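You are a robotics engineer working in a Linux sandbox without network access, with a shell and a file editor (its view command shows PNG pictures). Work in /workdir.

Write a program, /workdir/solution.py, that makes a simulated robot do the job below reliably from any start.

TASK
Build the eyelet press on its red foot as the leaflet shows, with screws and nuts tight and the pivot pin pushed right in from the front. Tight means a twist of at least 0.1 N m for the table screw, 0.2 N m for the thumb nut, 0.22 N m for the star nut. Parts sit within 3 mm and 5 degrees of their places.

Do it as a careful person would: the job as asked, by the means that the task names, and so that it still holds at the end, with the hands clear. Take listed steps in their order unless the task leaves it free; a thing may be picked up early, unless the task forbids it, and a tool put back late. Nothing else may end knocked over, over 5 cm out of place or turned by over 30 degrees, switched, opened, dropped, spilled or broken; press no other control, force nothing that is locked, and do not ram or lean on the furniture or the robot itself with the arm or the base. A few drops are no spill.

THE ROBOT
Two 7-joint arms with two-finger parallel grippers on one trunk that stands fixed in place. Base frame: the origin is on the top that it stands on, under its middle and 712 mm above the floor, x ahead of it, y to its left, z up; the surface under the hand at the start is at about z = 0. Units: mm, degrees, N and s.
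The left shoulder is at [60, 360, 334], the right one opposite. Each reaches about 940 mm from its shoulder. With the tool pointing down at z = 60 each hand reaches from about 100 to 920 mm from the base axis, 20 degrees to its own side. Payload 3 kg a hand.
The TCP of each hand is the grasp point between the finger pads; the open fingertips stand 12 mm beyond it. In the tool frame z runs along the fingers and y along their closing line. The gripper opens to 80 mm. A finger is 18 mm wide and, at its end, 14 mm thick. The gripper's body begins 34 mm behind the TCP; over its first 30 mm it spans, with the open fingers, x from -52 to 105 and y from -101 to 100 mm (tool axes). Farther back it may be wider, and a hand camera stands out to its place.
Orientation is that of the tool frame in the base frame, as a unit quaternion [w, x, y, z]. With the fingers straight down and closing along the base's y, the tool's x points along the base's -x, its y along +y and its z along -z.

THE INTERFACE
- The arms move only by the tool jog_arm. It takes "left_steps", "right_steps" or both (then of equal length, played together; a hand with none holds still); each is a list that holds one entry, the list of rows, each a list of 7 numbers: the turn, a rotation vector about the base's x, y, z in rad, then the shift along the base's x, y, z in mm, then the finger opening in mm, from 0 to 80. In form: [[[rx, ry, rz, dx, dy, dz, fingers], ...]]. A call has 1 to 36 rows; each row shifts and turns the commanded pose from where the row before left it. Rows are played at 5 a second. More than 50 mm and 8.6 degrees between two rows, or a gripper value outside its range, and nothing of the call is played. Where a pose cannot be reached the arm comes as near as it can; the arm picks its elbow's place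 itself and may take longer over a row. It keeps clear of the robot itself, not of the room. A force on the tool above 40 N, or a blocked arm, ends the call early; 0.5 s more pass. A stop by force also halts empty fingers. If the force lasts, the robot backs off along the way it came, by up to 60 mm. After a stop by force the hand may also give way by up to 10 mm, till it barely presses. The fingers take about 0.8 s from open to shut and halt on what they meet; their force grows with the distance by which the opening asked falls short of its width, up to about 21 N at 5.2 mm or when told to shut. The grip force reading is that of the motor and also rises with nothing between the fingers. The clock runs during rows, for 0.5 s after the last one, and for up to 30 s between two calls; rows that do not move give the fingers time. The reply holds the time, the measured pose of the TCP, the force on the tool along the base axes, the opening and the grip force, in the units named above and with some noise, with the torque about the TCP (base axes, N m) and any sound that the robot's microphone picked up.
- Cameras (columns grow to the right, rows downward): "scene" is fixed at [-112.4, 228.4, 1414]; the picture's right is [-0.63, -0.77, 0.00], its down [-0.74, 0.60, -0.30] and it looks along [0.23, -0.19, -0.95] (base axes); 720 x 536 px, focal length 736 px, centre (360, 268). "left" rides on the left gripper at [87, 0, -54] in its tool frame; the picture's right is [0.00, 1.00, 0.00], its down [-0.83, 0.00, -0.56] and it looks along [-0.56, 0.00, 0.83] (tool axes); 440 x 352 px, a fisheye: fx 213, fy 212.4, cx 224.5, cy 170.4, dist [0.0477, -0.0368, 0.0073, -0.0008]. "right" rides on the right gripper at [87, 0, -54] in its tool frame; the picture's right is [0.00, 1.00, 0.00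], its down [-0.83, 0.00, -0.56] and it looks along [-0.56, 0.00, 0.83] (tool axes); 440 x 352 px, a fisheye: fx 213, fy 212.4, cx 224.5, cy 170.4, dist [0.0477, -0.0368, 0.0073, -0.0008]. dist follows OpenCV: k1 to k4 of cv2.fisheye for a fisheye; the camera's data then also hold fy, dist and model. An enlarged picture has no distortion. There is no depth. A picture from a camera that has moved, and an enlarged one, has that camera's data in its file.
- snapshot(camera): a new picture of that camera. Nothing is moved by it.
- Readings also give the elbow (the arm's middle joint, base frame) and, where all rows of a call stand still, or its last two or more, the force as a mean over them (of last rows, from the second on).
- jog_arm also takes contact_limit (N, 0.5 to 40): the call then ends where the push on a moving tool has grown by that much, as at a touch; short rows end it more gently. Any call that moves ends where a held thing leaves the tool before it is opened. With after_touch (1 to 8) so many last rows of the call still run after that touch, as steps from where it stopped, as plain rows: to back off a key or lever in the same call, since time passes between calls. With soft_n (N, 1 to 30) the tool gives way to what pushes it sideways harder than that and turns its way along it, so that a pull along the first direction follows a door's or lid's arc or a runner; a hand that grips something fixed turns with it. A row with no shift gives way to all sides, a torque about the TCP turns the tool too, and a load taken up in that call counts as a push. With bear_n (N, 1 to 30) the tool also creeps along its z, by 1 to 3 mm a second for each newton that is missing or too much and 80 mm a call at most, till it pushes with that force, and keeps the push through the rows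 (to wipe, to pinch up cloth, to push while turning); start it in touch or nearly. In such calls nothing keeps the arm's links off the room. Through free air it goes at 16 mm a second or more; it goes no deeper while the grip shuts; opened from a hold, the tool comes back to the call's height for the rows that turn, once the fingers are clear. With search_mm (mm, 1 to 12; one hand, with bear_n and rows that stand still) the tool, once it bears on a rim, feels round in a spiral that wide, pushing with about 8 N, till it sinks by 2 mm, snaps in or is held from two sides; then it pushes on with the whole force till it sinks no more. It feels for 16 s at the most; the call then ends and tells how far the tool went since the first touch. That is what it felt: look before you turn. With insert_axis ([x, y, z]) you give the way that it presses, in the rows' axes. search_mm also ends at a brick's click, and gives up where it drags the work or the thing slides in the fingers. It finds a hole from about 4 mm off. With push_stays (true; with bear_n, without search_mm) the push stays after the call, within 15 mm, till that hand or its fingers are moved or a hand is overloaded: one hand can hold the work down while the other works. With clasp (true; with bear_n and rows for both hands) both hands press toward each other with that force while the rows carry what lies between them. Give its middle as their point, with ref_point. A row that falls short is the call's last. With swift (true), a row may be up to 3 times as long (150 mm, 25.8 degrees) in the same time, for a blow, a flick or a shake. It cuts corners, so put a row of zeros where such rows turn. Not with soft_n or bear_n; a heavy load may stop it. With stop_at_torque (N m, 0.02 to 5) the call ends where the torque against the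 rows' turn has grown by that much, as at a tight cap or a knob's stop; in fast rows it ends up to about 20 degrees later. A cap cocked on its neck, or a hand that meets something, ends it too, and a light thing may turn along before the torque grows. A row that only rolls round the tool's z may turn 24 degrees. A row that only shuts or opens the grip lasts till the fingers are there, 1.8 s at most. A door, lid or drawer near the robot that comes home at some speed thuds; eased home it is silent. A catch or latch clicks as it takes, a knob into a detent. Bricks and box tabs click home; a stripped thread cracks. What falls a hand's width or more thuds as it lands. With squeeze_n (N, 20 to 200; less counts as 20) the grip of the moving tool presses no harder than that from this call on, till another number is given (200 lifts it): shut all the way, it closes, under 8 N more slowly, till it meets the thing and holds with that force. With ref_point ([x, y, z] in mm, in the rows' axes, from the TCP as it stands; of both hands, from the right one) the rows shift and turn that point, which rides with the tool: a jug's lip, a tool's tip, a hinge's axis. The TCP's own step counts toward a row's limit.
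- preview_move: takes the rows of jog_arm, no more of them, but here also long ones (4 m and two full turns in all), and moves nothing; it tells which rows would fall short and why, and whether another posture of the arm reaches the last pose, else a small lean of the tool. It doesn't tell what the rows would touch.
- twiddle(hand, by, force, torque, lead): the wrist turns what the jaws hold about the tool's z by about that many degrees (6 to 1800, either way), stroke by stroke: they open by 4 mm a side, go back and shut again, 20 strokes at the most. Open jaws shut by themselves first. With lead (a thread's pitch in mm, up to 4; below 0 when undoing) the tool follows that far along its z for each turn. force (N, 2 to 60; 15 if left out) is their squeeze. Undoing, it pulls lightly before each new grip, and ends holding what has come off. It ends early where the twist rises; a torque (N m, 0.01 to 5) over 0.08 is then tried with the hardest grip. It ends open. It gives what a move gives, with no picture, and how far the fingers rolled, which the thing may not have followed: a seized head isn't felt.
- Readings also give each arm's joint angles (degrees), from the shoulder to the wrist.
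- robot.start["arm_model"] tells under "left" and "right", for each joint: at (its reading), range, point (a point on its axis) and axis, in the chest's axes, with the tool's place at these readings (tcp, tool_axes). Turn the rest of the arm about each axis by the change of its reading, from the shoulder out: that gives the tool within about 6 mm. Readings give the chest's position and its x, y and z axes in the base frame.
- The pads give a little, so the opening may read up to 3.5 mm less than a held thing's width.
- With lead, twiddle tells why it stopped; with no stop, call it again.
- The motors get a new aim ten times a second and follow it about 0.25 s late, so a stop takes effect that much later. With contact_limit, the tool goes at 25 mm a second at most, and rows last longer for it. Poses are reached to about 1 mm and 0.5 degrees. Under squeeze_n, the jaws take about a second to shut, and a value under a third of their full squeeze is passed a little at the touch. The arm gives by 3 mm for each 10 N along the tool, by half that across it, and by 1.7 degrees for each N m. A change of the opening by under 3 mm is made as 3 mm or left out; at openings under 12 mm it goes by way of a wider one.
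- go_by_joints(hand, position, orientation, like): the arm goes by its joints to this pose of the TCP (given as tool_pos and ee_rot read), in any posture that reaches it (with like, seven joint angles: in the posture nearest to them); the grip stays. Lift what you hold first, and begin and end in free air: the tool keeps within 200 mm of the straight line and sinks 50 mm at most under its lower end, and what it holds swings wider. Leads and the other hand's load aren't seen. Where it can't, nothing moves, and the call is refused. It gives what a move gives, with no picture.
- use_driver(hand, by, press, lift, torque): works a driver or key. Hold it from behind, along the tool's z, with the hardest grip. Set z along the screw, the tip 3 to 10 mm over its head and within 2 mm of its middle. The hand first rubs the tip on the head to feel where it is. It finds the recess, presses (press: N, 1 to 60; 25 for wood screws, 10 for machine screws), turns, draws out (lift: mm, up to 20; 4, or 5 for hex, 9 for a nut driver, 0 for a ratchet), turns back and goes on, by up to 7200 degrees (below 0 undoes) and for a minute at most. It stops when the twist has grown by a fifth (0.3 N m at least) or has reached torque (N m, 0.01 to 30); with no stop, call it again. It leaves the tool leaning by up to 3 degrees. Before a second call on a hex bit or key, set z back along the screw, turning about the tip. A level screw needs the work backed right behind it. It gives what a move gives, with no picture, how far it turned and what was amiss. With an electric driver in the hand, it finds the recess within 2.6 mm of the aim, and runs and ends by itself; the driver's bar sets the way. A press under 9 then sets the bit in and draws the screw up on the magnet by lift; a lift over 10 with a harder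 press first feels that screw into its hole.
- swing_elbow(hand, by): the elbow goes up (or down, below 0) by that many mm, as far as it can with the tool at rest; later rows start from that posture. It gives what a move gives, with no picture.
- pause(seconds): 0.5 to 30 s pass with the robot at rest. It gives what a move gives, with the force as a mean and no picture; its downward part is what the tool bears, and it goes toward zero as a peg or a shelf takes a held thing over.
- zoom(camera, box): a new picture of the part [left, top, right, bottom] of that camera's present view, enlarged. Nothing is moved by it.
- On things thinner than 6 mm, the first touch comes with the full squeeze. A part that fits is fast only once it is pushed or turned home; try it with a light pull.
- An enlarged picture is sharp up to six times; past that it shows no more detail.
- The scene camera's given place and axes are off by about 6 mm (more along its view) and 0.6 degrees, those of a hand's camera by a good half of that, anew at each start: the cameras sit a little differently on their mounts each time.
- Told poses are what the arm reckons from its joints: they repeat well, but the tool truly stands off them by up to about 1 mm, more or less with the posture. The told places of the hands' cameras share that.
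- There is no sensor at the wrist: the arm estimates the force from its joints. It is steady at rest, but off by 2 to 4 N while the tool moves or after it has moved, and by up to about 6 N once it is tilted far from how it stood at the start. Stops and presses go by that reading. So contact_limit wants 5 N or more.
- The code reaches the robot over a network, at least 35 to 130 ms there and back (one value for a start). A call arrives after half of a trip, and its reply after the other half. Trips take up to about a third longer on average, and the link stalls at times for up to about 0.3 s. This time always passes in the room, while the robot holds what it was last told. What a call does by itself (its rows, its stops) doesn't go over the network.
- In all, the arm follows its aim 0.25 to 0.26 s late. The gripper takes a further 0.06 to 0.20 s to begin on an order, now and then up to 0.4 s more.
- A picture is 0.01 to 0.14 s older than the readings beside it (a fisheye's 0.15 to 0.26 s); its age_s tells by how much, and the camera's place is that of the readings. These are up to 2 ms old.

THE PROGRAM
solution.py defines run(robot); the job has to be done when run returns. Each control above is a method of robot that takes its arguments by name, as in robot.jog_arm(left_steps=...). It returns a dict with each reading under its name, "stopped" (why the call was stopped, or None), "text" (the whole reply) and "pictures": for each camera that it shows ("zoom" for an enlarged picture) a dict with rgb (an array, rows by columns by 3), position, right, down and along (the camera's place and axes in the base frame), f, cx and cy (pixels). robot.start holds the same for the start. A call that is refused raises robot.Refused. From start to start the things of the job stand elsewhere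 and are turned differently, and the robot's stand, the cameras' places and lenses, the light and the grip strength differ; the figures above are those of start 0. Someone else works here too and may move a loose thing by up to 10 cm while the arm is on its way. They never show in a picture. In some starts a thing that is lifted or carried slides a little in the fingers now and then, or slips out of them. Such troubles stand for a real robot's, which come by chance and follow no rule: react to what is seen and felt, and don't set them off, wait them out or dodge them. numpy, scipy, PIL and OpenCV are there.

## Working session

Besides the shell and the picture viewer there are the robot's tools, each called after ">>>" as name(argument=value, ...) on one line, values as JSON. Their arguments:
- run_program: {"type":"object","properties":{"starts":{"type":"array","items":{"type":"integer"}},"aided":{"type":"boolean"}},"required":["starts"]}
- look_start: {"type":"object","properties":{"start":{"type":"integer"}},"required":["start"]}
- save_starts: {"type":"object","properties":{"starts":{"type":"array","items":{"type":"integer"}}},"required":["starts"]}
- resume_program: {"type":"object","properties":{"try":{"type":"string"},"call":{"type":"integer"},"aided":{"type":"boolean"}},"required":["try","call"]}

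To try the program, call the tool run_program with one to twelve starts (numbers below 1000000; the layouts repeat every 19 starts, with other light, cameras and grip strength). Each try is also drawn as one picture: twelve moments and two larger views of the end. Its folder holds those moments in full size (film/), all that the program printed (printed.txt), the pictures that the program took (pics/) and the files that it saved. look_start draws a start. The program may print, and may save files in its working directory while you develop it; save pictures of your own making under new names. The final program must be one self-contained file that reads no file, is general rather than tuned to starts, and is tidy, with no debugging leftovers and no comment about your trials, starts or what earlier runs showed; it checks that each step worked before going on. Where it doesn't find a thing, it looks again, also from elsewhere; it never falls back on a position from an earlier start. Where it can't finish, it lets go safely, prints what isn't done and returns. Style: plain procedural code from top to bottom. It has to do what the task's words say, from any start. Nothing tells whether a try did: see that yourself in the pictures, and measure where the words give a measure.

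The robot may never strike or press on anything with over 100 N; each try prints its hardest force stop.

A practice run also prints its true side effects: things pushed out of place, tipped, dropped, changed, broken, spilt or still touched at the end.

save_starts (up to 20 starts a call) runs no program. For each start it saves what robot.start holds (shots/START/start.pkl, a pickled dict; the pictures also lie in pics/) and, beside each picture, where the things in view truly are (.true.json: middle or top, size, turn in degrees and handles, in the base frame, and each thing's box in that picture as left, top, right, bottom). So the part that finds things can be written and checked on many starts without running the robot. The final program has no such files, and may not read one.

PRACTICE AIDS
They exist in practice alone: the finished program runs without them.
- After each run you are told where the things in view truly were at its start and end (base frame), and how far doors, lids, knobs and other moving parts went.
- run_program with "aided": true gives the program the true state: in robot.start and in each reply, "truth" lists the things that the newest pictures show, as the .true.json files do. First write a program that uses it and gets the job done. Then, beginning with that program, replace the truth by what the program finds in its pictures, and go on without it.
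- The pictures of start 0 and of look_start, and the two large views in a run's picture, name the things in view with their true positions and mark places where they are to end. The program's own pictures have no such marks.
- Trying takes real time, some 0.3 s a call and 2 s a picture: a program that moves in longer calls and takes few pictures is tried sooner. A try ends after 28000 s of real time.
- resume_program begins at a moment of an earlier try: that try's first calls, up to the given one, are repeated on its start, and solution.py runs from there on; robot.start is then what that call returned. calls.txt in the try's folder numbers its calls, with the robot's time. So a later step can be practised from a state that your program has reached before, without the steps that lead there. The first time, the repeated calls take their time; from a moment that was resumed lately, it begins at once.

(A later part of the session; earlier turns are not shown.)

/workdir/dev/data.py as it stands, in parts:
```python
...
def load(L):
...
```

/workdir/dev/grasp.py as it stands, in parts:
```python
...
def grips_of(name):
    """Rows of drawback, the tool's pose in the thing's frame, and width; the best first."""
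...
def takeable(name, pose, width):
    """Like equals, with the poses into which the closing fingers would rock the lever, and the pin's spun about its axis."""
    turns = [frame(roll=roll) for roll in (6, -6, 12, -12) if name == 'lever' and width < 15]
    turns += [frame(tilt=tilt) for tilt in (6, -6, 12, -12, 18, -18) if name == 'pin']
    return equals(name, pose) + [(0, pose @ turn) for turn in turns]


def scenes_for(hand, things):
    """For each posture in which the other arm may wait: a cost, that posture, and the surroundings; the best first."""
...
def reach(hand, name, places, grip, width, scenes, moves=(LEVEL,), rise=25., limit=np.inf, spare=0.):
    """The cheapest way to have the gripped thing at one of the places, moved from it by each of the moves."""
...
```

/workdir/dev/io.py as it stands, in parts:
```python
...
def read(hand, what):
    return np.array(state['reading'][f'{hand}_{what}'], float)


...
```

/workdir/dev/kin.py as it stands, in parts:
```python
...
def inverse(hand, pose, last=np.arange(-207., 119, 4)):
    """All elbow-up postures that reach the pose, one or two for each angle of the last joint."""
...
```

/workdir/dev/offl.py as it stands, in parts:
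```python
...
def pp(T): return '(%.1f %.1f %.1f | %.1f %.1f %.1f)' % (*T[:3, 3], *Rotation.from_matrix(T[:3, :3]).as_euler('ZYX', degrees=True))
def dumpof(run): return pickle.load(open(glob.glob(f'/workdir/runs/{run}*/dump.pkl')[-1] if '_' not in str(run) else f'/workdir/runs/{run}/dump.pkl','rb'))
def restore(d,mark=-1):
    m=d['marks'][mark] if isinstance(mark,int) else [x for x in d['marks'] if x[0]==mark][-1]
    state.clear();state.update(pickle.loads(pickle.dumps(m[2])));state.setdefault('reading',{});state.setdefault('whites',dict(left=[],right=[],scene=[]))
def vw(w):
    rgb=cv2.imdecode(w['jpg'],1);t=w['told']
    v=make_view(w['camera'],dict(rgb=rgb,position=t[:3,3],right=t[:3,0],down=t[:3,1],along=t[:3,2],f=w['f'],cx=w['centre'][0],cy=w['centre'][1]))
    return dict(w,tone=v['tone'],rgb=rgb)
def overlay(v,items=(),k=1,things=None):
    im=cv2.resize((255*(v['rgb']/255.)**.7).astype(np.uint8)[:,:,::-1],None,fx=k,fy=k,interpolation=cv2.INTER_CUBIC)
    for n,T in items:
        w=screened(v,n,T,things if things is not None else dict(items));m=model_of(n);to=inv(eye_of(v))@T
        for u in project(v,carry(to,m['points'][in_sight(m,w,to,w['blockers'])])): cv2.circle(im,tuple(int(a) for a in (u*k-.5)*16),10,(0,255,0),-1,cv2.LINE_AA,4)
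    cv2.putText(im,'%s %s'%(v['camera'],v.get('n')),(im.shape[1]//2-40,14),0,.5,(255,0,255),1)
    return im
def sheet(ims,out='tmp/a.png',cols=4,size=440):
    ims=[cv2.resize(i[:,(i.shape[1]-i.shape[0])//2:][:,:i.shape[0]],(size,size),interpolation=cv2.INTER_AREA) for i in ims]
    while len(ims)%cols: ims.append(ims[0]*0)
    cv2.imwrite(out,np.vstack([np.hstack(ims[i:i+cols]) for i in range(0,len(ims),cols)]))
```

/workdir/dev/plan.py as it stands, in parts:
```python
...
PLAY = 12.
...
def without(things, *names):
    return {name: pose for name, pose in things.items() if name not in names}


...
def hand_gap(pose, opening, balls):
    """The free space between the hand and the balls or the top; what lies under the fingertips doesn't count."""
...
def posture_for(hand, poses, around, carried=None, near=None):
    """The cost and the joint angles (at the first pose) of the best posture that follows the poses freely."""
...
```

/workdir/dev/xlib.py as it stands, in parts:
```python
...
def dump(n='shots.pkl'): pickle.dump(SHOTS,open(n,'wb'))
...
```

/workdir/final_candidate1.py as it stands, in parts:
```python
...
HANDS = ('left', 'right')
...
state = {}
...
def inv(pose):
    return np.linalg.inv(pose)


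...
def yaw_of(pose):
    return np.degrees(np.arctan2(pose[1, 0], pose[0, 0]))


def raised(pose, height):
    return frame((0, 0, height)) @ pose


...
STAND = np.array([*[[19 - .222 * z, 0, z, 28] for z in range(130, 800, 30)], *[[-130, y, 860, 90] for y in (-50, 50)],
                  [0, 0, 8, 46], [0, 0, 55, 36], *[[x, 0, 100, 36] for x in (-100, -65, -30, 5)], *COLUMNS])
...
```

View /workdir/runs/073_start134/film.png

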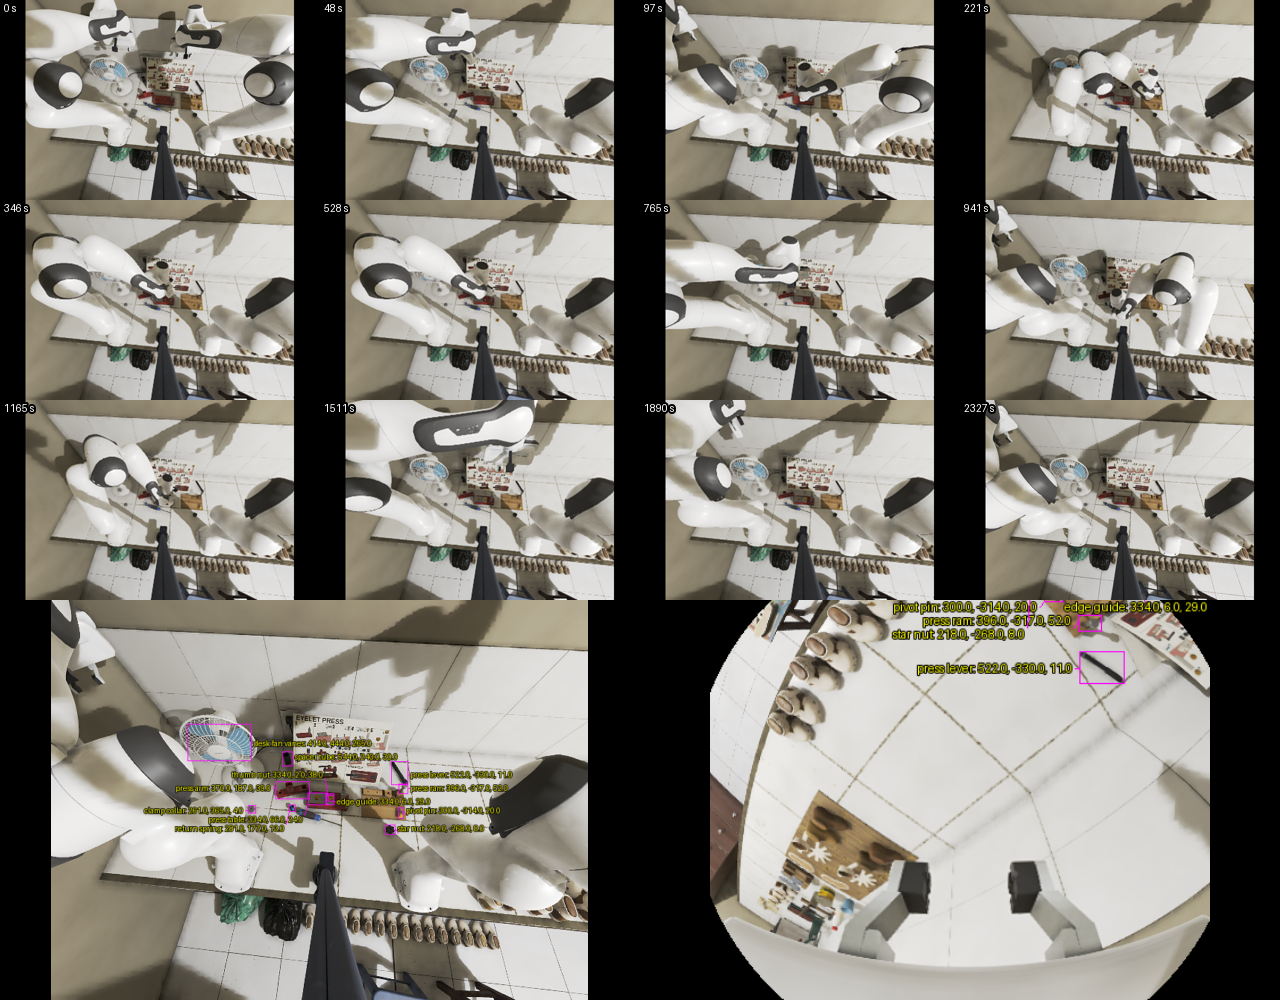

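```bash
cd /workdir && cat tmp/plantest.py && time python tmp/plantest.py 1:tube; grep -n "tube" runs/042_start96/log.txt | tail -5 | cut -c1-250; ls runs | grep -E "start(1|20|39|58|77|96|115)$"
```

```text
exec(open('dev/offl.py').read())
import os
LAY=pickle.load(open('tmp/layouts.pkl','rb'))
colgap=berth_gap
def _x(T,op):
    local=(COLUMNS[:,:3]-T[:3,3])@T[:3,:3];local[:,1]=abs(local[:,1])
    return min((np.linalg.norm(np.maximum(np.maximum(lo-local,local-hi),0),axis=1)-COLUMNS[:,3]).min() for lo,hi in hand_boxes(op))
def desc(p):
    g=p['grip'];c=colgap(p['place']@g,p['width']+PLAY)
    return '%s%d:%.0f'%(p['hand'][0],round(np.degrees(np.arcsin(g[2,0]))),p.get('total',p['cost']))+('~' if abs((p['top']-p['bend'])[:2,3]).max()>1 else '')+('^' if p['corners'] else '')+(' col%.0f'%c if c<15 else '')+(' colJ%s'%p['joints'].round() if p['joints'][5]<15 or joint_room(p['joints'])<12 else '')
def take(n,p):
    ev.append((n,'(%.0f %.0f) take '%tuple(th[n][:2,3])+desc(p),p.get('total',p['cost'])));state['homes'].setdefault(n,th[n]);forget(n);state['held'][p['hand']]=n,inv(p.get('centred',p['grip']));state['width'][p['hand']]=32 if 'centred' in p else p['width']
def set_down(h,goals):
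    n,hold=state['held'][h];p=reach(h,n,goals,inv(hold),state['width'][h],scenes_for(h,th),spare=2)
    if not p: raise NoWay('no set down '+n)
    del state['held'][h];th[n]=p['place'];ev.append((n,'down (%.0f %.0f):%.0f'%(*p['place'][:2,3],p['cost']),p['cost']))
def slide(n,p):
    a=th[n][:2,3].copy();th[n]=frame(p['place'][:3,0]*p['length'])@th[n];ev.append((n,'(%.0f %.0f) SLIDE %s to (%.0f %.0f)'%(*a,desc(p),*th[n][:2,3]),99))
for arg in sys.argv[1:]:
    L,*only=arg.split(':');L=int(L)
    state.clear();state.update(things=dict(LAY[L]),held={},width={},homes={},trail={},placed=[],reading={h+'_joint angles':[-45,-30,0,115,0,95,0] for h in HANDS},failed=[],doubted=[]);th=state['things'];t=time.time();row=[]
    state['first seen']=dict(th)
    for act,n in STEPS[1:]:
        ev=[];t1=time.time()
        try:
            if only and n not in only and not(n=='screw1' and act is drive and 'driver' in only): pass
            elif act is mount:
                base,seat,entry=SEATS[n];moves=MOVES.get(n,[LEVEL])
                fetch(n,equals(n,seat_of(n)),moves,25 if n=='pin' else max(25,entry+6)-moves[0][2,3],upright if n in NUTS else firm);state['held'].clear()
            elif act is clear_ground: act(n)
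            elif act is drive and n=='screw1': fetch('driver',[],suits=leaves_rear_free)
            elif act is put_back: act(n)
        except Trouble as e: ev.append((n,'FAIL '+str(e),99));state['held'].clear()
        if act is mount: th[n]=seat_of(n);state['placed'].append(n)
        if len(ev)>1 or ev and (ev[0][2]>30 or 'col' in ev[0][1] or '^' in ev[0][1]): row.append(', '.join(a+' '+b for a,b,_ in ev)+(' [%.0fs]'%(time.time()-t1) if time.time()-t1>40 else ''))
    print(L,'%.0fs'%(time.time()-t),' | '.join(row),flush=True)
1 2s 
657:[2271 3784s]    fit tube [471, 472] hold d [0.46 0.13 0.05] [-0.04 -0.01  0.02] score 0.76 sight 0.88
659:[2278 3794s] aim left tube (0.0 0.0 0.0 | -90.0 0.0 0.0) [-0. -0. -1.]  -> (333.4 -52.3 80.3 | -0.0 15.1 -180.0) cpu 0.4
660:[2280 3805s] push_home left tube (333.4 -52.3 80.3 | -0.0 15.1 -180.0) [-0. -0. -1.]  -> True cpu 0.0
662:[2285 3815s]    fit tube [474, 475]  d [ 0.13 -0.01 -0.44] [0.26 0.07 0.64] score 0.78 sight 0.87
663:[2285 3815s] MARK mount tube
015_start20
036_start39
042_start96
043_start96
044_start96
045_start96
046_start96
047_start96
065_start115
real	0m2.757s
user	0m2.881s
sys	0m0.044s
```

```bash
cd /workdir && sed -n 640,658p runs/042_start96/log.txt | cut -c1-250; cat > tmp/t134.py <<'E'
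exec(open('/workdir/dev/offl.py').read())
LAY=pickle.load(open('tmp/layouts.pkl','rb'))
for n in ('foot','leaflet','fan','tube'): print('LAY',n,pp(LAY[1][n]))
d=dumpof('073_start134'); restore(d,'run_down thumb')
state['reading']={h+'_joint angles':[-45,-30,0,115,0,95,0] for h in HANDS}
def diag(T,name='tube',grips=None,places=None):
  for hand in HANDS:
    scenes=scenes_for(hand,without(T,name)); around=scenes[0][2]
    solids = np.r_[np.c_[around['points'], np.zeros(len(around['points']))], STAND]
    solids = solids[np.linalg.norm((solids[:, :3] - T[name][:3, 3])[:, :2], axis=1) < 420]
    for dr,g,w in grips or grips_of(name):
        for c,pl in places or takeable(name,T[name],w):
            P=pl@g
            gap=min(hand_gap(raised(P,h),w+PLAY,solids) for h in (0,18))
            if gap>0.3:
                r=reach(hand,name,[(0,pl)],g,w,scenes,rise=18)
                print(hand,'dr %.0f'%dr,pp(P),'gap %.1f'%gap,'ik',len(inverse(hand,P)),'post %.1f'%posture_for(hand,[P],around)[0], 'reach',r and round(r['cost'],1))
diag(state['things'])
print('LAY');state['things']=dict(LAY[1]);diag(state['things'])
E
python tmp/t134.py
```

```text
[2226 3685s]    fit thumb [463] hold d [ 0.11 -0.08 -0.81] [-0.  0.  0.] score 0.58 sight 0.83
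[2226 3685s]    height -1.9 -0.8
[2235 3700s]    stroke 40 0.22
[2237 3701s]    fit thumb [464] hold d [ 0.03  0.03 -0.73] [-0.  0.  0.] score 0.58 sight 0.83
[2237 3701s]    height -2.0 -0.7
[2241 3709s] MARK run_down thumb
[2241 3709s] plan_move tube <dict> [[0 (333.7 -51.9 20.0 | -90.1 0.0 0.0)] [0 (333.7 -51.9 20.0 | -0.1 -0.0 0.0)] [0 (333.7 -51.9 20.0 | 89.9 -0.0 -0.0)] [0 (333.7 -51.9 20.0 | 179.9 0.0 -0.0)]] [(0.0 0.0 13.0 | 0.0 0.0 0.0)] 94.50 <function firm at 
[2241 3709s] plan_move tube <dict> <32> {limit=36 anyhow=False} -> None cpu 1.4
[2241 3709s] plan_move tube <dict> [[0 (333.7 -51.9 20.0 | -90.1 0.0 0.0)] [0 (333.7 -51.9 20.0 | -0.1 -0.0 0.0)] [0 (333.7 -51.9 20.0 | 89.9 -0.0 -0.0)] [0 (333.7 -51.9 20.0 | 179.9 0.0 -0.0)]] [(0.0 0.0 13.0 | 0.0 0.0 0.0)] 94.50 <function firm at 
[2250 3734s]    fit tube [467]  d [-0.99  0.02 -0.01] [ 0.   -0.    0.18] score 0.79 sight 1.00
[2254 3748s]    fit tube [468]  d [ 1.21 -1.56  0.01] [ 0.    0.   -0.18] score 0.83 sight 1.00
[2258 3755s]    fit tube [469] hold d [ 0.03 -0.31 -0.02] [ 0.01  0.13 -0.  ] score 0.78 sight 0.78
[2262 3771s] take tube <left tilt -15 cost 39 48 wait -45 at (545.1 240.1 60.2 | -58.7 -15.0 -0.0) top [580. 275. 278.]>  -> None cpu 0.7
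[2262 3771s] MARK held tube
[2267 3779s]    fit tube [470] hold d [ 0.08 -0.18  0.13] [ 0.09  0.15 -0.02] score 0.75 sight 0.79
[2268 3782s] bring left [[0 (333.7 -51.9 20.0 | -90.1 0.0 0.0)] [0 (333.7 -51.9 20.0 | -0.1 -0.0 0.0)] [0 (333.7 -51.9 20.0 | 89.9 -0.0 -0.0)] [0 (333.7 -51.9 20.0 | 179.9 0.0 -0.0)]] [(0.0 0.0 13.0 | 0.0 0.0 0.0)] 94.50  -> <left tilt -15 cost 1 0 w
[2271 3784s]    fit tube [472] hold d [0.16 0.16 0.22] [-0.01  0.06  0.01] score 0.75 sight 0.79
[2271 3784s]    fit tube [471, 472] hold d [0.46 0.13 0.05] [-0.04 -0.01  0.02] score 0.76 sight 0.88
[2272 3784s]    fit foot [471, 472, 473]  d [ 0.44 -0.16  0.  ] [ 0.   -0.    0.06] score 0.50 sight 0.88
LAY foot (334.7 65.0 0.0 | -90.0 0.0 0.0)
LAY leaflet (452.0 -11.6 0.2 | -3.9 0.0 -0.0)
LAY fan (450.2 439.8 -0.3 | -0.3 -0.0 0.0)
LAY tube (544.0 240.0 0.0 | -148.0 0.0 0.0)
left dr 8 (544.3 243.6 61.4 | -148.5 -30.0 -180.0) gap 11.0 ik 40 post inf reach None
left dr 10 (544.3 243.6 61.4 | 31.5 30.0 180.0) gap 11.0 ik 40 post inf reach None
left dr 10 (544.3 243.6 61.4 | 121.5 30.0 -180.0) gap 6.5 ik 132 post inf reach None
left dr 14 (544.3 243.6 61.6 | -148.5 -45.0 -180.0) gap 15.0 ik 38 post inf reach None
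left dr 14 (544.3 243.6 61.6 | -58.5 -45.0 180.0) gap 5.4 ik 176 post inf reach None
left dr 18 (544.3 243.6 61.6 | 31.5 45.0 180.0) gap 15.0 ik 38 post inf reach None
left dr 18 (544.3 243.6 61.6 | 121.5 45.0 -180.0) gap 5.4 ik 176 post inf reach None
left dr 20 (548.6 246.2 61.3 | -148.5 -52.0 -180.0) gap 15.0 ik 37 post inf reach None
left dr 20 (541.7 247.8 61.3 | -58.5 -52.0 180.0) gap 5.8 ik 177 post inf reach None
left dr 24 (550.3 247.2 61.1 | -148.5 -55.0 -180.0) gap 15.0 ik 35 post inf reach None
left dr 24 (540.6 249.5 61.1 | -58.5 -55.0 180.0) gap 4.3 ik 176 post inf reach None
right dr 8 (544.3 243.6 61.4 | -148.5 -30.0 -180.0) gap 11.0 ik 0 post inf reach None
right dr 10 (544.3 243.6 61.4 | 31.5 30.0 180.0) gap 11.0 ik 0 post inf reach None
right dr 10 (544.3 243.6 61.4 | 121.5 30.0 -180.0) gap 6.5 ik 0 post inf reach None
right dr 14 (544.3 243.6 61.6 | -148.5 -45.0 -180.0) gap 15.0 ik 0 post inf reach None
right dr 14 (544.3 243.6 61.6 | -58.5 -45.0 180.0) gap 5.4 ik 0 post inf reach None
right dr 18 (544.3 243.6 61.6 | 31.5 45.0 180.0) gap 15.0 ik 0 post inf reach None
right dr 18 (544.3 243.6 61.6 | 121.5 45.0 -180.0) gap 5.4 ik 0 post inf reach None
right dr 20 (548.6 246.2 61.3 | -148.5 -52.0 -180.0) gap 15.0 ik 0 post inf reach None
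right dr 20 (541.7 247.8 61.3 | -58.5 -52.0 180.0) gap 5.8 ik 0 post inf reach None
right dr 24 (550.3 247.2 61.1 | -148.5 -55.0 -180.0) gap 15.0 ik 0 post inf reach None
right dr 24 (540.6 249.5 61.1 | -58.5 -55.0 180.0) gap 4.3 ik 0 post inf reach None
LAY
left dr 4 (544.0 240.0 60.2 | -148.0 -15.0 -180.0) gap 2.9 ik 41 post 3.8 reach 43.3
left dr 4 (544.0 240.0 60.2 | -58.0 -15.0 180.0) gap 2.0 ik 59 post 2.9 reach 30.0
left dr 5 (544.0 240.0 60.2 | 32.0 15.0 180.0) gap 2.9 ik 41 post 3.8 reach None
left dr 5 (544.0 240.0 60.2 | 122.0 15.0 180.0) gap 10.7 ik 71 post 2.9 reach 13.4
left dr 8 (544.0 240.0 61.4 | -148.0 -30.0 -180.0) gap 15.0 ik 38 post inf reach None
left dr 10 (544.0 240.0 61.4 | 32.0 30.0 180.0) gap 15.0 ik 38 post inf reach None
left dr 10 (544.0 240.0 61.4 | 122.0 30.0 180.0) gap 15.0 ik 141 post inf reach None
left dr 14 (544.0 240.0 61.6 | -148.0 -45.0 -180.0) gap 15.0 ik 36 post inf reach None
left dr 14 (544.0 240.0 61.6 | -58.0 -45.0 180.0) gap 10.7 ik 170 post inf reach None
left dr 18 (544.0 240.0 61.6 | 32.0 45.0 180.0) gap 15.0 ik 36 post inf reach None
left dr 18 (544.0 240.0 61.6 | 122.0 45.0 180.0) gap 7.5 ik 170 post inf reach None
left dr 20 (544.0 240.0 59.3 | -58.0 -8.0 -180.0) gap 5.3 ik 34 post 3.0 reach 32.0
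left dr 20 (544.0 240.0 59.3 | 122.0 8.0 180.0) gap 6.2 ik 43 post 4.3 reach 19.5
left dr 20 (548.2 242.6 61.3 | -148.0 -52.0 -180.0) gap 15.0 ik 34 post inf reach None
left dr 20 (541.4 244.2 61.3 | -58.0 -52.0 -180.0) gap 14.1 ik 171 post inf reach None
left dr 24 (549.9 243.7 61.1 | -148.0 -55.0 -180.0) gap 15.0 ik 34 post inf reach None
left dr 24 (540.3 245.9 61.1 | -58.0 -55.0 -180.0) gap 9.4 ik 172 post inf reach None
right dr 4 (544.0 240.0 60.2 | -148.0 -15.0 -180.0) gap 2.9 ik 0 post inf reach None
right dr 4 (544.0 240.0 60.2 | -58.0 -15.0 180.0) gap 2.0 ik 15 post 8.4 reach None
right dr 5 (544.0 240.0 60.2 | 32.0 15.0 180.0) gap 2.9 ik 0 post inf reach None
right dr 5 (544.0 240.0 60.2 | 122.0 15.0 180.0) gap 10.7 ik 10 post 56.6 reach None
right dr 8 (544.0 240.0 61.4 | -148.0 -30.0 -180.0) gap 15.0 ik 0 post inf reach None
right dr 10 (544.0 240.0 61.4 | 32.0 30.0 180.0) gap 15.0 ik 0 post inf reach None
right dr 10 (544.0 240.0 61.4 | 122.0 30.0 180.0) gap 15.0 ik 0 post inf reach None
right dr 14 (544.0 240.0 61.6 | -148.0 -45.0 -180.0) gap 15.0 ik 0 post inf reach None
right dr 14 (544.0 240.0 61.6 | -58.0 -45.0 180.0) gap 10.7 ik 0 post inf reach None
right dr 18 (544.0 240.0 61.6 | 32.0 45.0 180.0) gap 15.0 ik 0 post inf reach None
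right dr 18 (544.0 240.0 61.6 | 122.0 45.0 180.0) gap 7.5 ik 0 post inf reach None
right dr 20 (544.0 240.0 59.3 | -58.0 -8.0 -180.0) gap 5.3 ik 17 post 4.5 reach None
right dr 20 (544.0 240.0 59.3 | 122.0 8.0 180.0) gap 6.2 ik 11 post 11.6 reach 38.4
right dr 20 (548.2 242.6 61.3 | -148.0 -52.0 -180.0) gap 15.0 ik 0 post inf reach None
right dr 20 (541.4 244.2 61.3 | -58.0 -52.0 -180.0) gap 14.1 ik 0 post inf reach None
right dr 24 (549.9 243.7 61.1 | -148.0 -55.0 -180.0) gap 15.0 ik 0 post inf reach None
right dr 24 (540.3 245.9 61.1 | -58.0 -55.0 -180.0) gap 9.4 ik 0 post inf reach None
```

```bash
cd /workdir && cat > tmp/leaf.py <<'E'
exec(open('/workdir/dev/offl.py').read())
LAY=pickle.load(open('tmp/layouts.pkl','rb'))
for f in sorted(glob.glob('runs/06[2-9]_*/dump.pkl')+glob.glob('runs/07*/dump.pkl')):
    run=f.split('/')[1]; s=int(run.split('start')[1]); L=s%19
    try:
        d=pickle.load(open(f,'rb')); m=d['marks'][0]
    except Exception as e: continue
    T=m[2]['things']
    if 'take_stock' not in m[0]: continue
    o=[]
    for n in ('leaflet','fan','foot'):
        D=inv(LAY[L][n])@T[n]; o.append('%s %6.1f %6.1f %5.1f'%(n,D[0,3],D[1,3],yaw_of(D)))
    print(run,L,' | '.join(o))
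E
time python tmp/leaf.py; cat dev/find.py
```

```text
062_start108 13 leaflet   -0.8   -0.1   0.5 | fan   -1.3    0.6  -3.1 | foot   -0.0   -0.7  -0.1
062_start109 14 leaflet    5.3   11.8  -1.0 | fan   -0.2   13.4   9.5 | foot    0.2   -0.6  -0.3
062_start110 15 leaflet    3.2   -1.1   1.7 | fan    5.5    5.7   6.3 | foot   -0.7    0.7   0.1
062_start111 16 leaflet    3.0    5.5  -0.3 | fan    1.7   -7.5  -1.0 | foot   -1.4   -1.6   0.1
062_start112 17 leaflet    1.7    4.1  -0.1 | fan    6.4   21.8   1.3 | foot   -0.1   -0.1   0.1
062_start113 18 leaflet    3.8    5.7  -0.9 | fan    6.0    8.2   5.6 | foot    1.2   -0.4  -0.4
062_start114 0 leaflet   -3.3    2.0  -0.0 | fan    7.9   -2.6  -0.4 | foot    1.3   -1.3   0.1
065_start115 1 leaflet    5.1   12.3  -2.4 | fan    1.8   13.1  11.9 | foot    0.1   -0.6  -0.2
065_start116 2 leaflet   -1.4    5.7   0.1 | fan   -0.8    5.3  -0.3 | foot    0.0   -1.1   0.2
065_start117 3 leaflet    3.5    2.3  -1.8 | fan   -0.2    0.8   1.1 | foot    0.7   -1.3   0.2
065_start118 4 leaflet   -0.7    1.3  -0.3 | fan    5.4    3.8   4.0 | foot   -0.4   -0.7  -0.0
065_start119 5 leaflet   -1.9    0.7   0.5 | fan    7.2    2.5   2.5 | foot    0.4   -0.5   0.1
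065_start120 6 leaflet   -4.2    2.2   0.7 | fan    8.6    4.6   2.1 | foot   -0.1    0.3   0.2
065_start121 7 leaflet    9.8    9.7   0.0 | fan    5.9   11.3   5.4 | foot   -0.0   -0.3   0.0
067_start122 8 leaflet    2.9    3.8  -0.2 | fan    2.0    6.8   4.6 | foot    0.2    0.0   0.4
067_start123 9 leaflet   -8.0    6.0  -1.5 | fan    1.0    4.1   6.0 | foot   -0.9   -0.1  -0.1
067_start124 10 leaflet    4.1    5.1  -1.2 | fan    3.3    6.7   3.5 | foot    0.4   -1.0   0.2
067_start125 11 leaflet   11.8    1.3  -2.1 | fan    1.4    3.2   0.6 | foot    0.2   -0.8   0.0
067_start135 2 leaflet    2.5    8.2   0.7 | fan   -1.2    6.7   0.4 | foot    0.2   -1.1   0.2
067_start140 7 leaflet    7.0    6.8  -1.4 | fan    8.5   11.5   3.4 | foot    0.7   -0.4   0.1
072_start126 12 leaflet    4.6    2.9   0.1 | fan   -2.3    8.5   3.9 | foot    0.0   -0.5   0.3
072_start127 13 leaflet    0.8    1.5  -0.3 | fan   -0.8   -4.0  -7.3 | foot   -0.6   -0.5  -0.3
072_start128 14 leaflet   -0.7    1.1   0.5 | fan    1.0    6.8   6.3 | foot   -0.1   -1.4   0.3
072_start129 15 leaflet    1.5    0.8   0.3 | fan    1.9   10.0   9.5 | foot   -0.5   -0.4  -0.2
072_start130 16 leaflet    5.6    7.7  -0.9 | fan   -0.2    3.3   5.8 | foot   -0.2   -0.8  -0.1
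072_start131 17 leaflet    1.9    6.1  -0.4 | fan    2.8    4.9   0.3 | foot   -2.5   -0.4   0.0
073_start132 18 leaflet   -1.2    5.6  -0.3 | fan    3.4    3.3   4.1 | foot    1.1   -1.6  -0.1
073_start133 0 leaflet   -3.5    2.2  -0.5 | fan    5.7   -0.3   1.6 | foot    0.3    0.1  -0.0
073_start134 1 leaflet    4.8   15.3  -1.5 | fan    4.9    9.6   8.9 | foot   -0.7    0.0   0.2
073_start136 3 leaflet    5.4    4.3  -2.0 | fan   -1.3    3.9   1.9 | foot    0.4   -0.7   0.1
073_start137 4 leaflet   -1.2   -0.1  -0.3 | fan    5.2    5.6   6.0 | foot    1.1   -0.3  -0.2
073_start138 5 leaflet   -1.9    7.0   1.4 | fan    6.8    1.2   1.8 | foot    0.5   -0.0   0.0
073_start145 12 leaflet    0.5    1.7   0.4 | fan    0.7    5.8   3.0 | foot   -0.0   -0.2  -0.0
CORNERS = unit(np.array([[x, y, z] for x in (-1, 0, 1) for y in (-1, 0, 1) for z in (-1, 0, 1) if 0 < x * x + y * y + z * z < 3.]))


def robot_solids(camera):
    """The planes and bounding balls of the robot's parts, as things that hide."""
    balls = np.concatenate([STAND, *[arm_balls(hand, read(hand, 'joint angles'))[1][0, :17 if hand == camera else None] for hand in HANDS]])
    planes = np.dstack([np.tile(CORNERS, (len(balls), 1, 1)), -balls[:, :3] @ CORNERS.T - balls[:, 3:]])
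    for hand in HANDS:
        boxes = hand_boxes(float(read(hand, 'width')))
        for low, high in np.r_[boxes[:4 if hand == camera else None], boxes[:3] * [1, -1, 1]]:
            middle, half = (low + high) / 2, np.abs(high - low) / 2 + .7
            planes = np.r_[planes, [np.c_[CORNERS, -CORNERS @ middle - np.abs(CORNERS) @ half] @ inv(tool(hand))]]
            balls = np.r_[balls, [[*carry(tool(hand), middle), np.linalg.norm(half)]]]
    return planes, balls


def look(camera, point, radius):
    """An enlarged picture of a point's surroundings, or None if the camera doesn't have it in view."""
    lens = state['lens'][camera]
    local = carry(inv((tool(camera) if camera in HANDS else np.eye(4)) @ lens['place'] @ state['mount'][camera]), point)
    off = np.arctan2(np.hypot(*local[:2]), local[2])
    if off > 1.2:
        return None
    if lens.get('model') == 'fisheye':
        bent, distance = off * (1 + np.dot(lens['dist'], off ** np.arange(2, 9, 2))), np.linalg.norm(local)
    else:
        bent, distance = np.tan(off), local[2]
    pixel = lens['f'] * bent * unit(local[:2]) + [lens['cx'], lens['cy']]
    size, half = np.array(lens['rgb'].shape[1::-1]), lens['f'] * min(.8, radius / distance)
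    if (pixel < 8 - .5 * half).any() or (pixel > size - 8 + .5 * half).any():
        return None
    box = np.r_[np.maximum(pixel - half, 0), np.minimum(pixel + half, size)]
    try:
        view = make_view(camera, ask('zoom', camera=camera, box=box.tolist())['pictures']['zoom'])
    except state['robot'].Refused:
        return None
    return dict(view, aim=np.array(point, float), robot=robot_solids(camera))


def pictures(camera, point, radius):
    """Like look, as a list that may be empty."""
    view = look(camera, point, radius)
    return [view] if view else []


def regard(camera, name, pose, margin=15):
    """A close picture of a thing, in a list that is empty if the camera doesn't have it in view."""
    ball = ball_of(name, pose)
    return pictures(camera, ball[:3], max(35, ball[3]) + margin)


def all_things():
    return {**state['things'], **{name: tool(hand) @ hold for hand, (name, hold) in state['held'].items()}}


def screened(view, name, pose, things):
    """The view, with the solids that may hide this thing in it."""
    planes, balls = ([part] for part in view['robot'])
    for other, place in things.items():
        if other != name:
            planes.append(model_of(other)['planes'] @ inv(place))
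            balls.append(carry_balls(place[None], model_of(other)['balls'])[0])
    planes, balls, eye = np.concatenate(planes), np.concatenate(balls), eye_of(view)
    own = ball_of(name, pose)
    sight, offsets = own[:3] - eye[:3, 3], balls[:, :3] - eye[:3, 3]
    share = np.clip(offsets @ sight / (sight @ sight), 0, 1)
    near = np.linalg.norm(offsets - share[:, None] * sight, axis=1) < balls[:, 3] + share * own[3]
    near &= (balls[:, 2] < 700) | (np.linalg.norm(offsets, axis=1) > balls[:, 3] + 70)
    return dict(view, blockers=planes[near] @ eye)


def settle(name, pose, views, spread, reaches=None, slack=0., things=None, about=None):
    """Fits a thing's pose to the views; gives it with its score and how much of the thing was in sight.

    The spread is (sideways, height, tilt, yaw), or six numbers in the frame about; slack is that of each camera place.
    """
    views = [screened(view, name, pose, all_things() if things is None else things) for view in views]
    middle = frame(ball_of(name, pose)[:3]) if about is None else about
    spread = np.array(spread)[[0, 0, 1, 2, 2, 3]] if about is None else spread
    stops = np.unique([np.round(view['told'][:3, 3]) for view in views], axis=0, return_inverse=True)[1].ravel()
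    cameras = [inv(eye_of(view)) for view in views]

    def places(x):
        moved = middle @ nudge(x[:6]) @ inv(middle) @ pose
        return moved, [nudge([*x[6 + 3 * stop:9 + 3 * stop], 0, 0, 0]) @ moved for stop in stops]
    x = fit(model_of(name), views, lambda x: [camera @ place for camera, place in zip(cameras, places(x)[1])],
            np.r_[spread, np.full(3 * stops.max() + 3, slack + .01)], reaches)
    moved, seen = places(x)
    colour_share = 0 if about is not None else .3 if things is None else 1
    score, share = np.array([evidence(name, place, view, colour_share) for place, view in zip(seen, views)]).T
    weight = np.where(share > .2, share ** 2, 0)
    return moved, score @ weight / (weight.sum() + .05), weight.sum()


def best_views(pose, views, name):
    """From each camera place, the picture that has the thing nearest its middle."""
    middle, chosen = ball_of(name, pose)[:3], {}
    for view in sorted(views, key=lambda view: -np.linalg.norm(view['aim'] - middle)):
        pixel = project(view, carry(inv(eye_of(view)), middle))
        if (pixel > 0).all() and (pixel < view['size']).all():
            chosen[tuple(np.round(view['told'][:3, 3]))] = view
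    return list(chosen.values())


def overlap(name, pose, things):
    """Whether the thing would lie inside one of the others."""
    for other, place in things.items():
        for a, b, relative in ((name, other, inv(place) @ pose), (other, name, inv(pose) @ place)):
            planes = model_of(b)['planes']
            patch, skin = (-(planes[..., :3] @ carry(relative, points[::1 + len(points) // 300]).T + planes[..., 3:]).max(1).min(0)
                           for points in (model_of(a)['patch'], model_of(a)['skin']))
            inside = skin > 2.5 if {a, b} == {'table', 'foot'} else patch > -1
            if other not in (name, 'tray') and (np.mean(inside) > .4 or {a, b} <= set(SEATS) and np.mean(skin > 2.5) > .04):
                return True
    return False


def candidates(wanted, views, half, step=2., slack=1.5, count=4):
    """Rows of score, name and pose for the likeliest few of each wanted (name, resting pose, yaws); the best first."""
    guesses = sorted([(*guess, view) for view in views for guess in suggest(view, half, wanted, step)], key=lambda g: -g[0])
    names = list(dict.fromkeys(row[0] for row in wanted))
    known, rated = without(all_things(), *names), []
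    for name in names:
        spread, checked, tried = (2 * step, 4, 2 if name in LYING else .01, 4), [], []
        for _, _, pose, view in [guess for guess in guesses if guess[1] == name][:10 * count]:
            if pose[0, 3] < BACK_WALL and not overlap(name, pose, known):
                pose, score, sight = settle(name, pose, [view], (step, .1, .01, 3), (5, 3), 0, known)
                if sight < .3 and best_views(pose, views, name):
                    # The robot's outline is drawn generously: on what it seems to hide, the other pictures decide.
                    pose, score, sight = settle(name, pose, best_views(pose, views, name), (step, .1, .01, 3), (8, 5, 3), slack, known)
                checked.append((score * min(1, 2 * sight), pose))
        for _, pose in sorted(checked, key=lambda entry: -entry[0]):
            seen = best_views(pose, views, name)
            if seen and len(tried) < count and not any(alike(pose, other, 12, 20) for other in tried):
                tried.append(pose)
                pose, score, sight = settle(name, pose, seen, spread, (10, 6, 4, 2), slack, known)
                rated.append((score * (.9 + .1 * min(sight, 2)), name, pose))
    return sorted(rated, key=lambda entry: -entry[0])


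def find(names, views, half, step=2., slack=1.5):
    """Searches the views for the named things, standing upright, and notes those that it finds. Gives the names of the others."""
    missing = list(names)
    for score, name, pose in candidates([(name, *row) for name in names for row in UPRIGHT[name]], views, half, step, slack) if names else ():
        if name in missing and score > SURE.get(name, .4) and not overlap(name, pose, without(all_things(), *missing)):
            state['things'][name] = pose
            missing.remove(name)
    return missing
real	0m4.109s
user	0m2.202s
sys	0m1.081s
```

```bash
cd /workdir && cat > tmp/leaf2.py <<'E'
exec(open('/workdir/dev/offl.py').read())
LAY=pickle.load(open('tmp/layouts.pkl','rb'))
d=dumpof('073_start134'); restore(d,0); print(d.keys(), d['marks'][0][:2])
V=d['views']
wide=[vw(w) for w in V[:120] if abs(w['aim'][2]-130)<1]
print([(w['n'],w['camera'],w['aim'],w['size'],round(w['f'])) for w in wide])
T=state['things']
sheet([overlay(v,[('leaflet',T['leaflet'])],things=T) for v in wide][:9],cols=3,size=600)
E
python tmp/leaf2.py; cat dev/fit.py
```

```text
dict_keys(['views', 'marks', 'fits']) ('take_stock parts', 131)
[(14, 'scene', array([ 480., -150.,  130.]), array([720, 536]), 622), (15, 'scene', array([480., 300., 130.]), array([720, 536]), 633), (27, 'left', array([ 480., -150.,  130.]), array([440, 440]), 103), (28, 'left', array([480., 300., 130.]), array([440, 440]), 103), (41, 'left', array([ 480., -150.,  130.]), array([440, 440]), 103), (42, 'left', array([480., 300., 130.]), array([440, 440]), 103), (55, 'right', array([ 480., -150.,  130.]), array([440, 440]), 131), (56, 'right', array([480., 300., 130.]), array([440, 440]), 152), (69, 'right', array([ 480., -150.,  130.]), array([440, 440]), 143), (70, 'right',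 array([480., 300., 130.]), array([440, 440]), 165)]
def project(view, points):
    """Pixels of points that are given in the camera's frame."""
    return points[..., :2] / np.maximum(points[..., 2:], 1.) * view['f'] + view['centre']


def hidden(points, eye, planes):
    """Which points have a solid between them and the eye."""
    if not len(planes) or not len(points):
        return np.zeros(len(points), bool)
    start = planes[..., :3] @ points.T + planes[..., 3:]
    slope = (planes[..., :3] @ eye + planes[..., 3])[..., None] - start
    cut = -start / np.where(np.abs(slope) < 1e-9, 1e-9, slope)
    enter = np.where(slope <= -1e-9, cut, 0).max(1)
    leave = np.where(slope > -1e-9, cut, 1).min(1)
    return (leave > enter).any(0)


def in_sight(model, view, to_camera, blockers=None):
    """Indices of the model's edge samples that the picture shows; blockers are planes in the camera's frame."""
    eye = inv(to_camera)[:3, 3]
    ray = unit(eye - model['points'])
    one, two = dot(ray, model['face1']), dot(ray, model['face2'])
    seen = np.where(model['smooth'], one * two < 0, np.maximum(one, two) > .05)
    points = carry(to_camera, model['points'])
    pixels = project(view, points)
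    seen &= (points[:, 2] > 20) & (pixels > 4).all(1) & (pixels < view['size'] - 4).all(1)
    seen &= np.abs(dot(ray, model['along'])) < .985
    index = np.flatnonzero(seen)
    index = index[~hidden(model['points'][index], eye, model['planes'])]
    if blockers is not None:
        index = index[~hidden(points[index], np.zeros(3), blockers)]
    return index


def edge_profiles(model, view, to_camera, index, reach):
    """Pixels and normals of the samples, and the edge strength along each normal, a pixel a step."""
    pixels = project(view, carry(to_camera, model['points'][index]))
    ahead = project(view, carry(to_camera, model['points'][index] + .1 * model['along'][index]))
    along = unit(ahead - pixels)
    normal = along[:, ::-1] * [1, -1]
    line = pixels[:, None] - .5 + np.arange(-reach - 2, reach + 3)[:, None] * normal[:, None]
    colours = sum(cv2.remap(view['tone'], (line + s * along[:, None]).astype(np.float32), None, cv2.INTER_LINEAR,
                            borderMode=cv2.BORDER_REPLICATE) for s in (-2, 0, 2)) / 3
    return pixels, normal, np.linalg.norm(colours[:, 2:] - colours[:, :-2], axis=2) / view['grain']


def nearest_edges(strength, reach):
    """For each profile, the offset and the sureness of its likeliest edge."""
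    left, mid, right = strength[:, :-2], strength[:, 1:-1], strength[:, 2:]
    offsets = np.arange(-reach, reach + 1)
    sure = np.where((mid >= left) & (mid > right), mid * mid / (mid * mid + 30), 0)
    merit = sure * np.minimum(mid, 60) ** .3 / (1 + (1.5 * offsets / reach) ** 2)
    pick = np.arange(len(mid)), merit.argmax(1)
    shift = .5 * (left[pick] - right[pick]) / np.minimum(left[pick] - 2 * mid[pick] + right[pick], -1e-6)
    return offsets[pick[1]] + np.clip(shift, -.5, .5), sure[pick]


def rough_fit(model, views, placed, spread):
    """Of many unknowns drawn within the spread, those that lay most of the model on edges."""
    best, samples = np.zeros(len(spread)), []
    steps = [placed(.1 * e) for e in np.eye(len(best))]
    for k, (view, to_camera) in enumerate(zip(views, placed(best))):
        index = in_sight(model, view, to_camera, view.get('blockers'))
        if len(index) >= 8:
            index = index[::1 + len(index) // 150]
            pixels, normal, _ = edge_profiles(model, view, to_camera, index, 1)
            slopes = 10 * np.array([project(view, carry(step[k], model['points'][index])) - pixels for step in steps])
            kinds = np.round(np.arctan2(normal[:, 1], normal[:, 0]) * 8 / np.pi).astype(int) % 8
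            samples.append((np.array(list(edge_maps(view, 1).values())), kinds, pixels, slopes, model['weight'][index]))
    for share in (1, .5, .25, .1):
        tries = np.r_[[best], best + share * spread * state['chance'].normal(size=(600, len(best)))]
        merit = -.01 * dot(tries / spread, tries / spread)
        for maps, kinds, pixels, slopes, weight in samples:
            spots = np.clip(pixels + np.tensordot(tries, slopes, 1), 0, np.array(maps.shape[:0:-1]) - 1).astype(int)
            merit += maps[kinds, spots[..., 1], spots[..., 0]] @ weight / weight.sum() / len(samples)
        best = tries[merit.argmax()]
    return best


def fit(model, views, placed, spread, reaches=None):
    """The unknowns that lay the model's edges on the pictures' edges.

    placed(x) gives the model's pose in each view's camera frame; spread is how far each unknown may be from 0.
    Edges are sought within each of the reaches (pixels) in turn, or without them within the whole spread.
    """
    spread = np.array(spread, float)
    x = np.zeros(len(spread)) if reaches else rough_fit(model, views, placed, spread)
    for reach in reaches or (5, 4, 3, 2, 2):
        matches = []
        for view, to_camera in zip(views, placed(x)):
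            index = in_sight(model, view, to_camera, view.get('blockers'))
            if len(index) < 8:
                matches.append((np.zeros((0, 3)), np.zeros((0, 2)), np.zeros(0), np.zeros(0)))
                continue
            pixels, normal, strength = edge_profiles(model, view, to_camera, index, reach)
            offset, sure = nearest_edges(strength, reach)
            weight = model['weight'][index]
            matches.append((model['points'][index], normal, dot(normal, pixels) + offset, sure * weight / weight.mean()))

        def misses(values):
            return np.concatenate([dot(m[1], project(view, carry(to_camera, m[0]))) - m[2]
                                   for m, view, to_camera in zip(matches, views, placed(values))])
        weight = np.concatenate([m[3] for m in matches])
        miss = misses(x)
        slopes = np.array([(misses(x + 1e-3 * e) - miss) * 1e3 for e in np.eye(len(x))]).T
        step = np.zeros(len(x))
        for scale in np.maximum(reach * np.array([.6, .4, .3, .2, .2]), .7):
            w = weight / (1 + ((miss + slopes @ step) / scale) ** 2) ** 2 / (9 + scale ** 2)
            step = -np.linalg.solve(slopes.T @ (slopes * w[:, None]) + np.diag(spread ** -2),
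                                    slopes.T @ (w * miss) + x / spread ** 2)
        x = x + step
    return x
```

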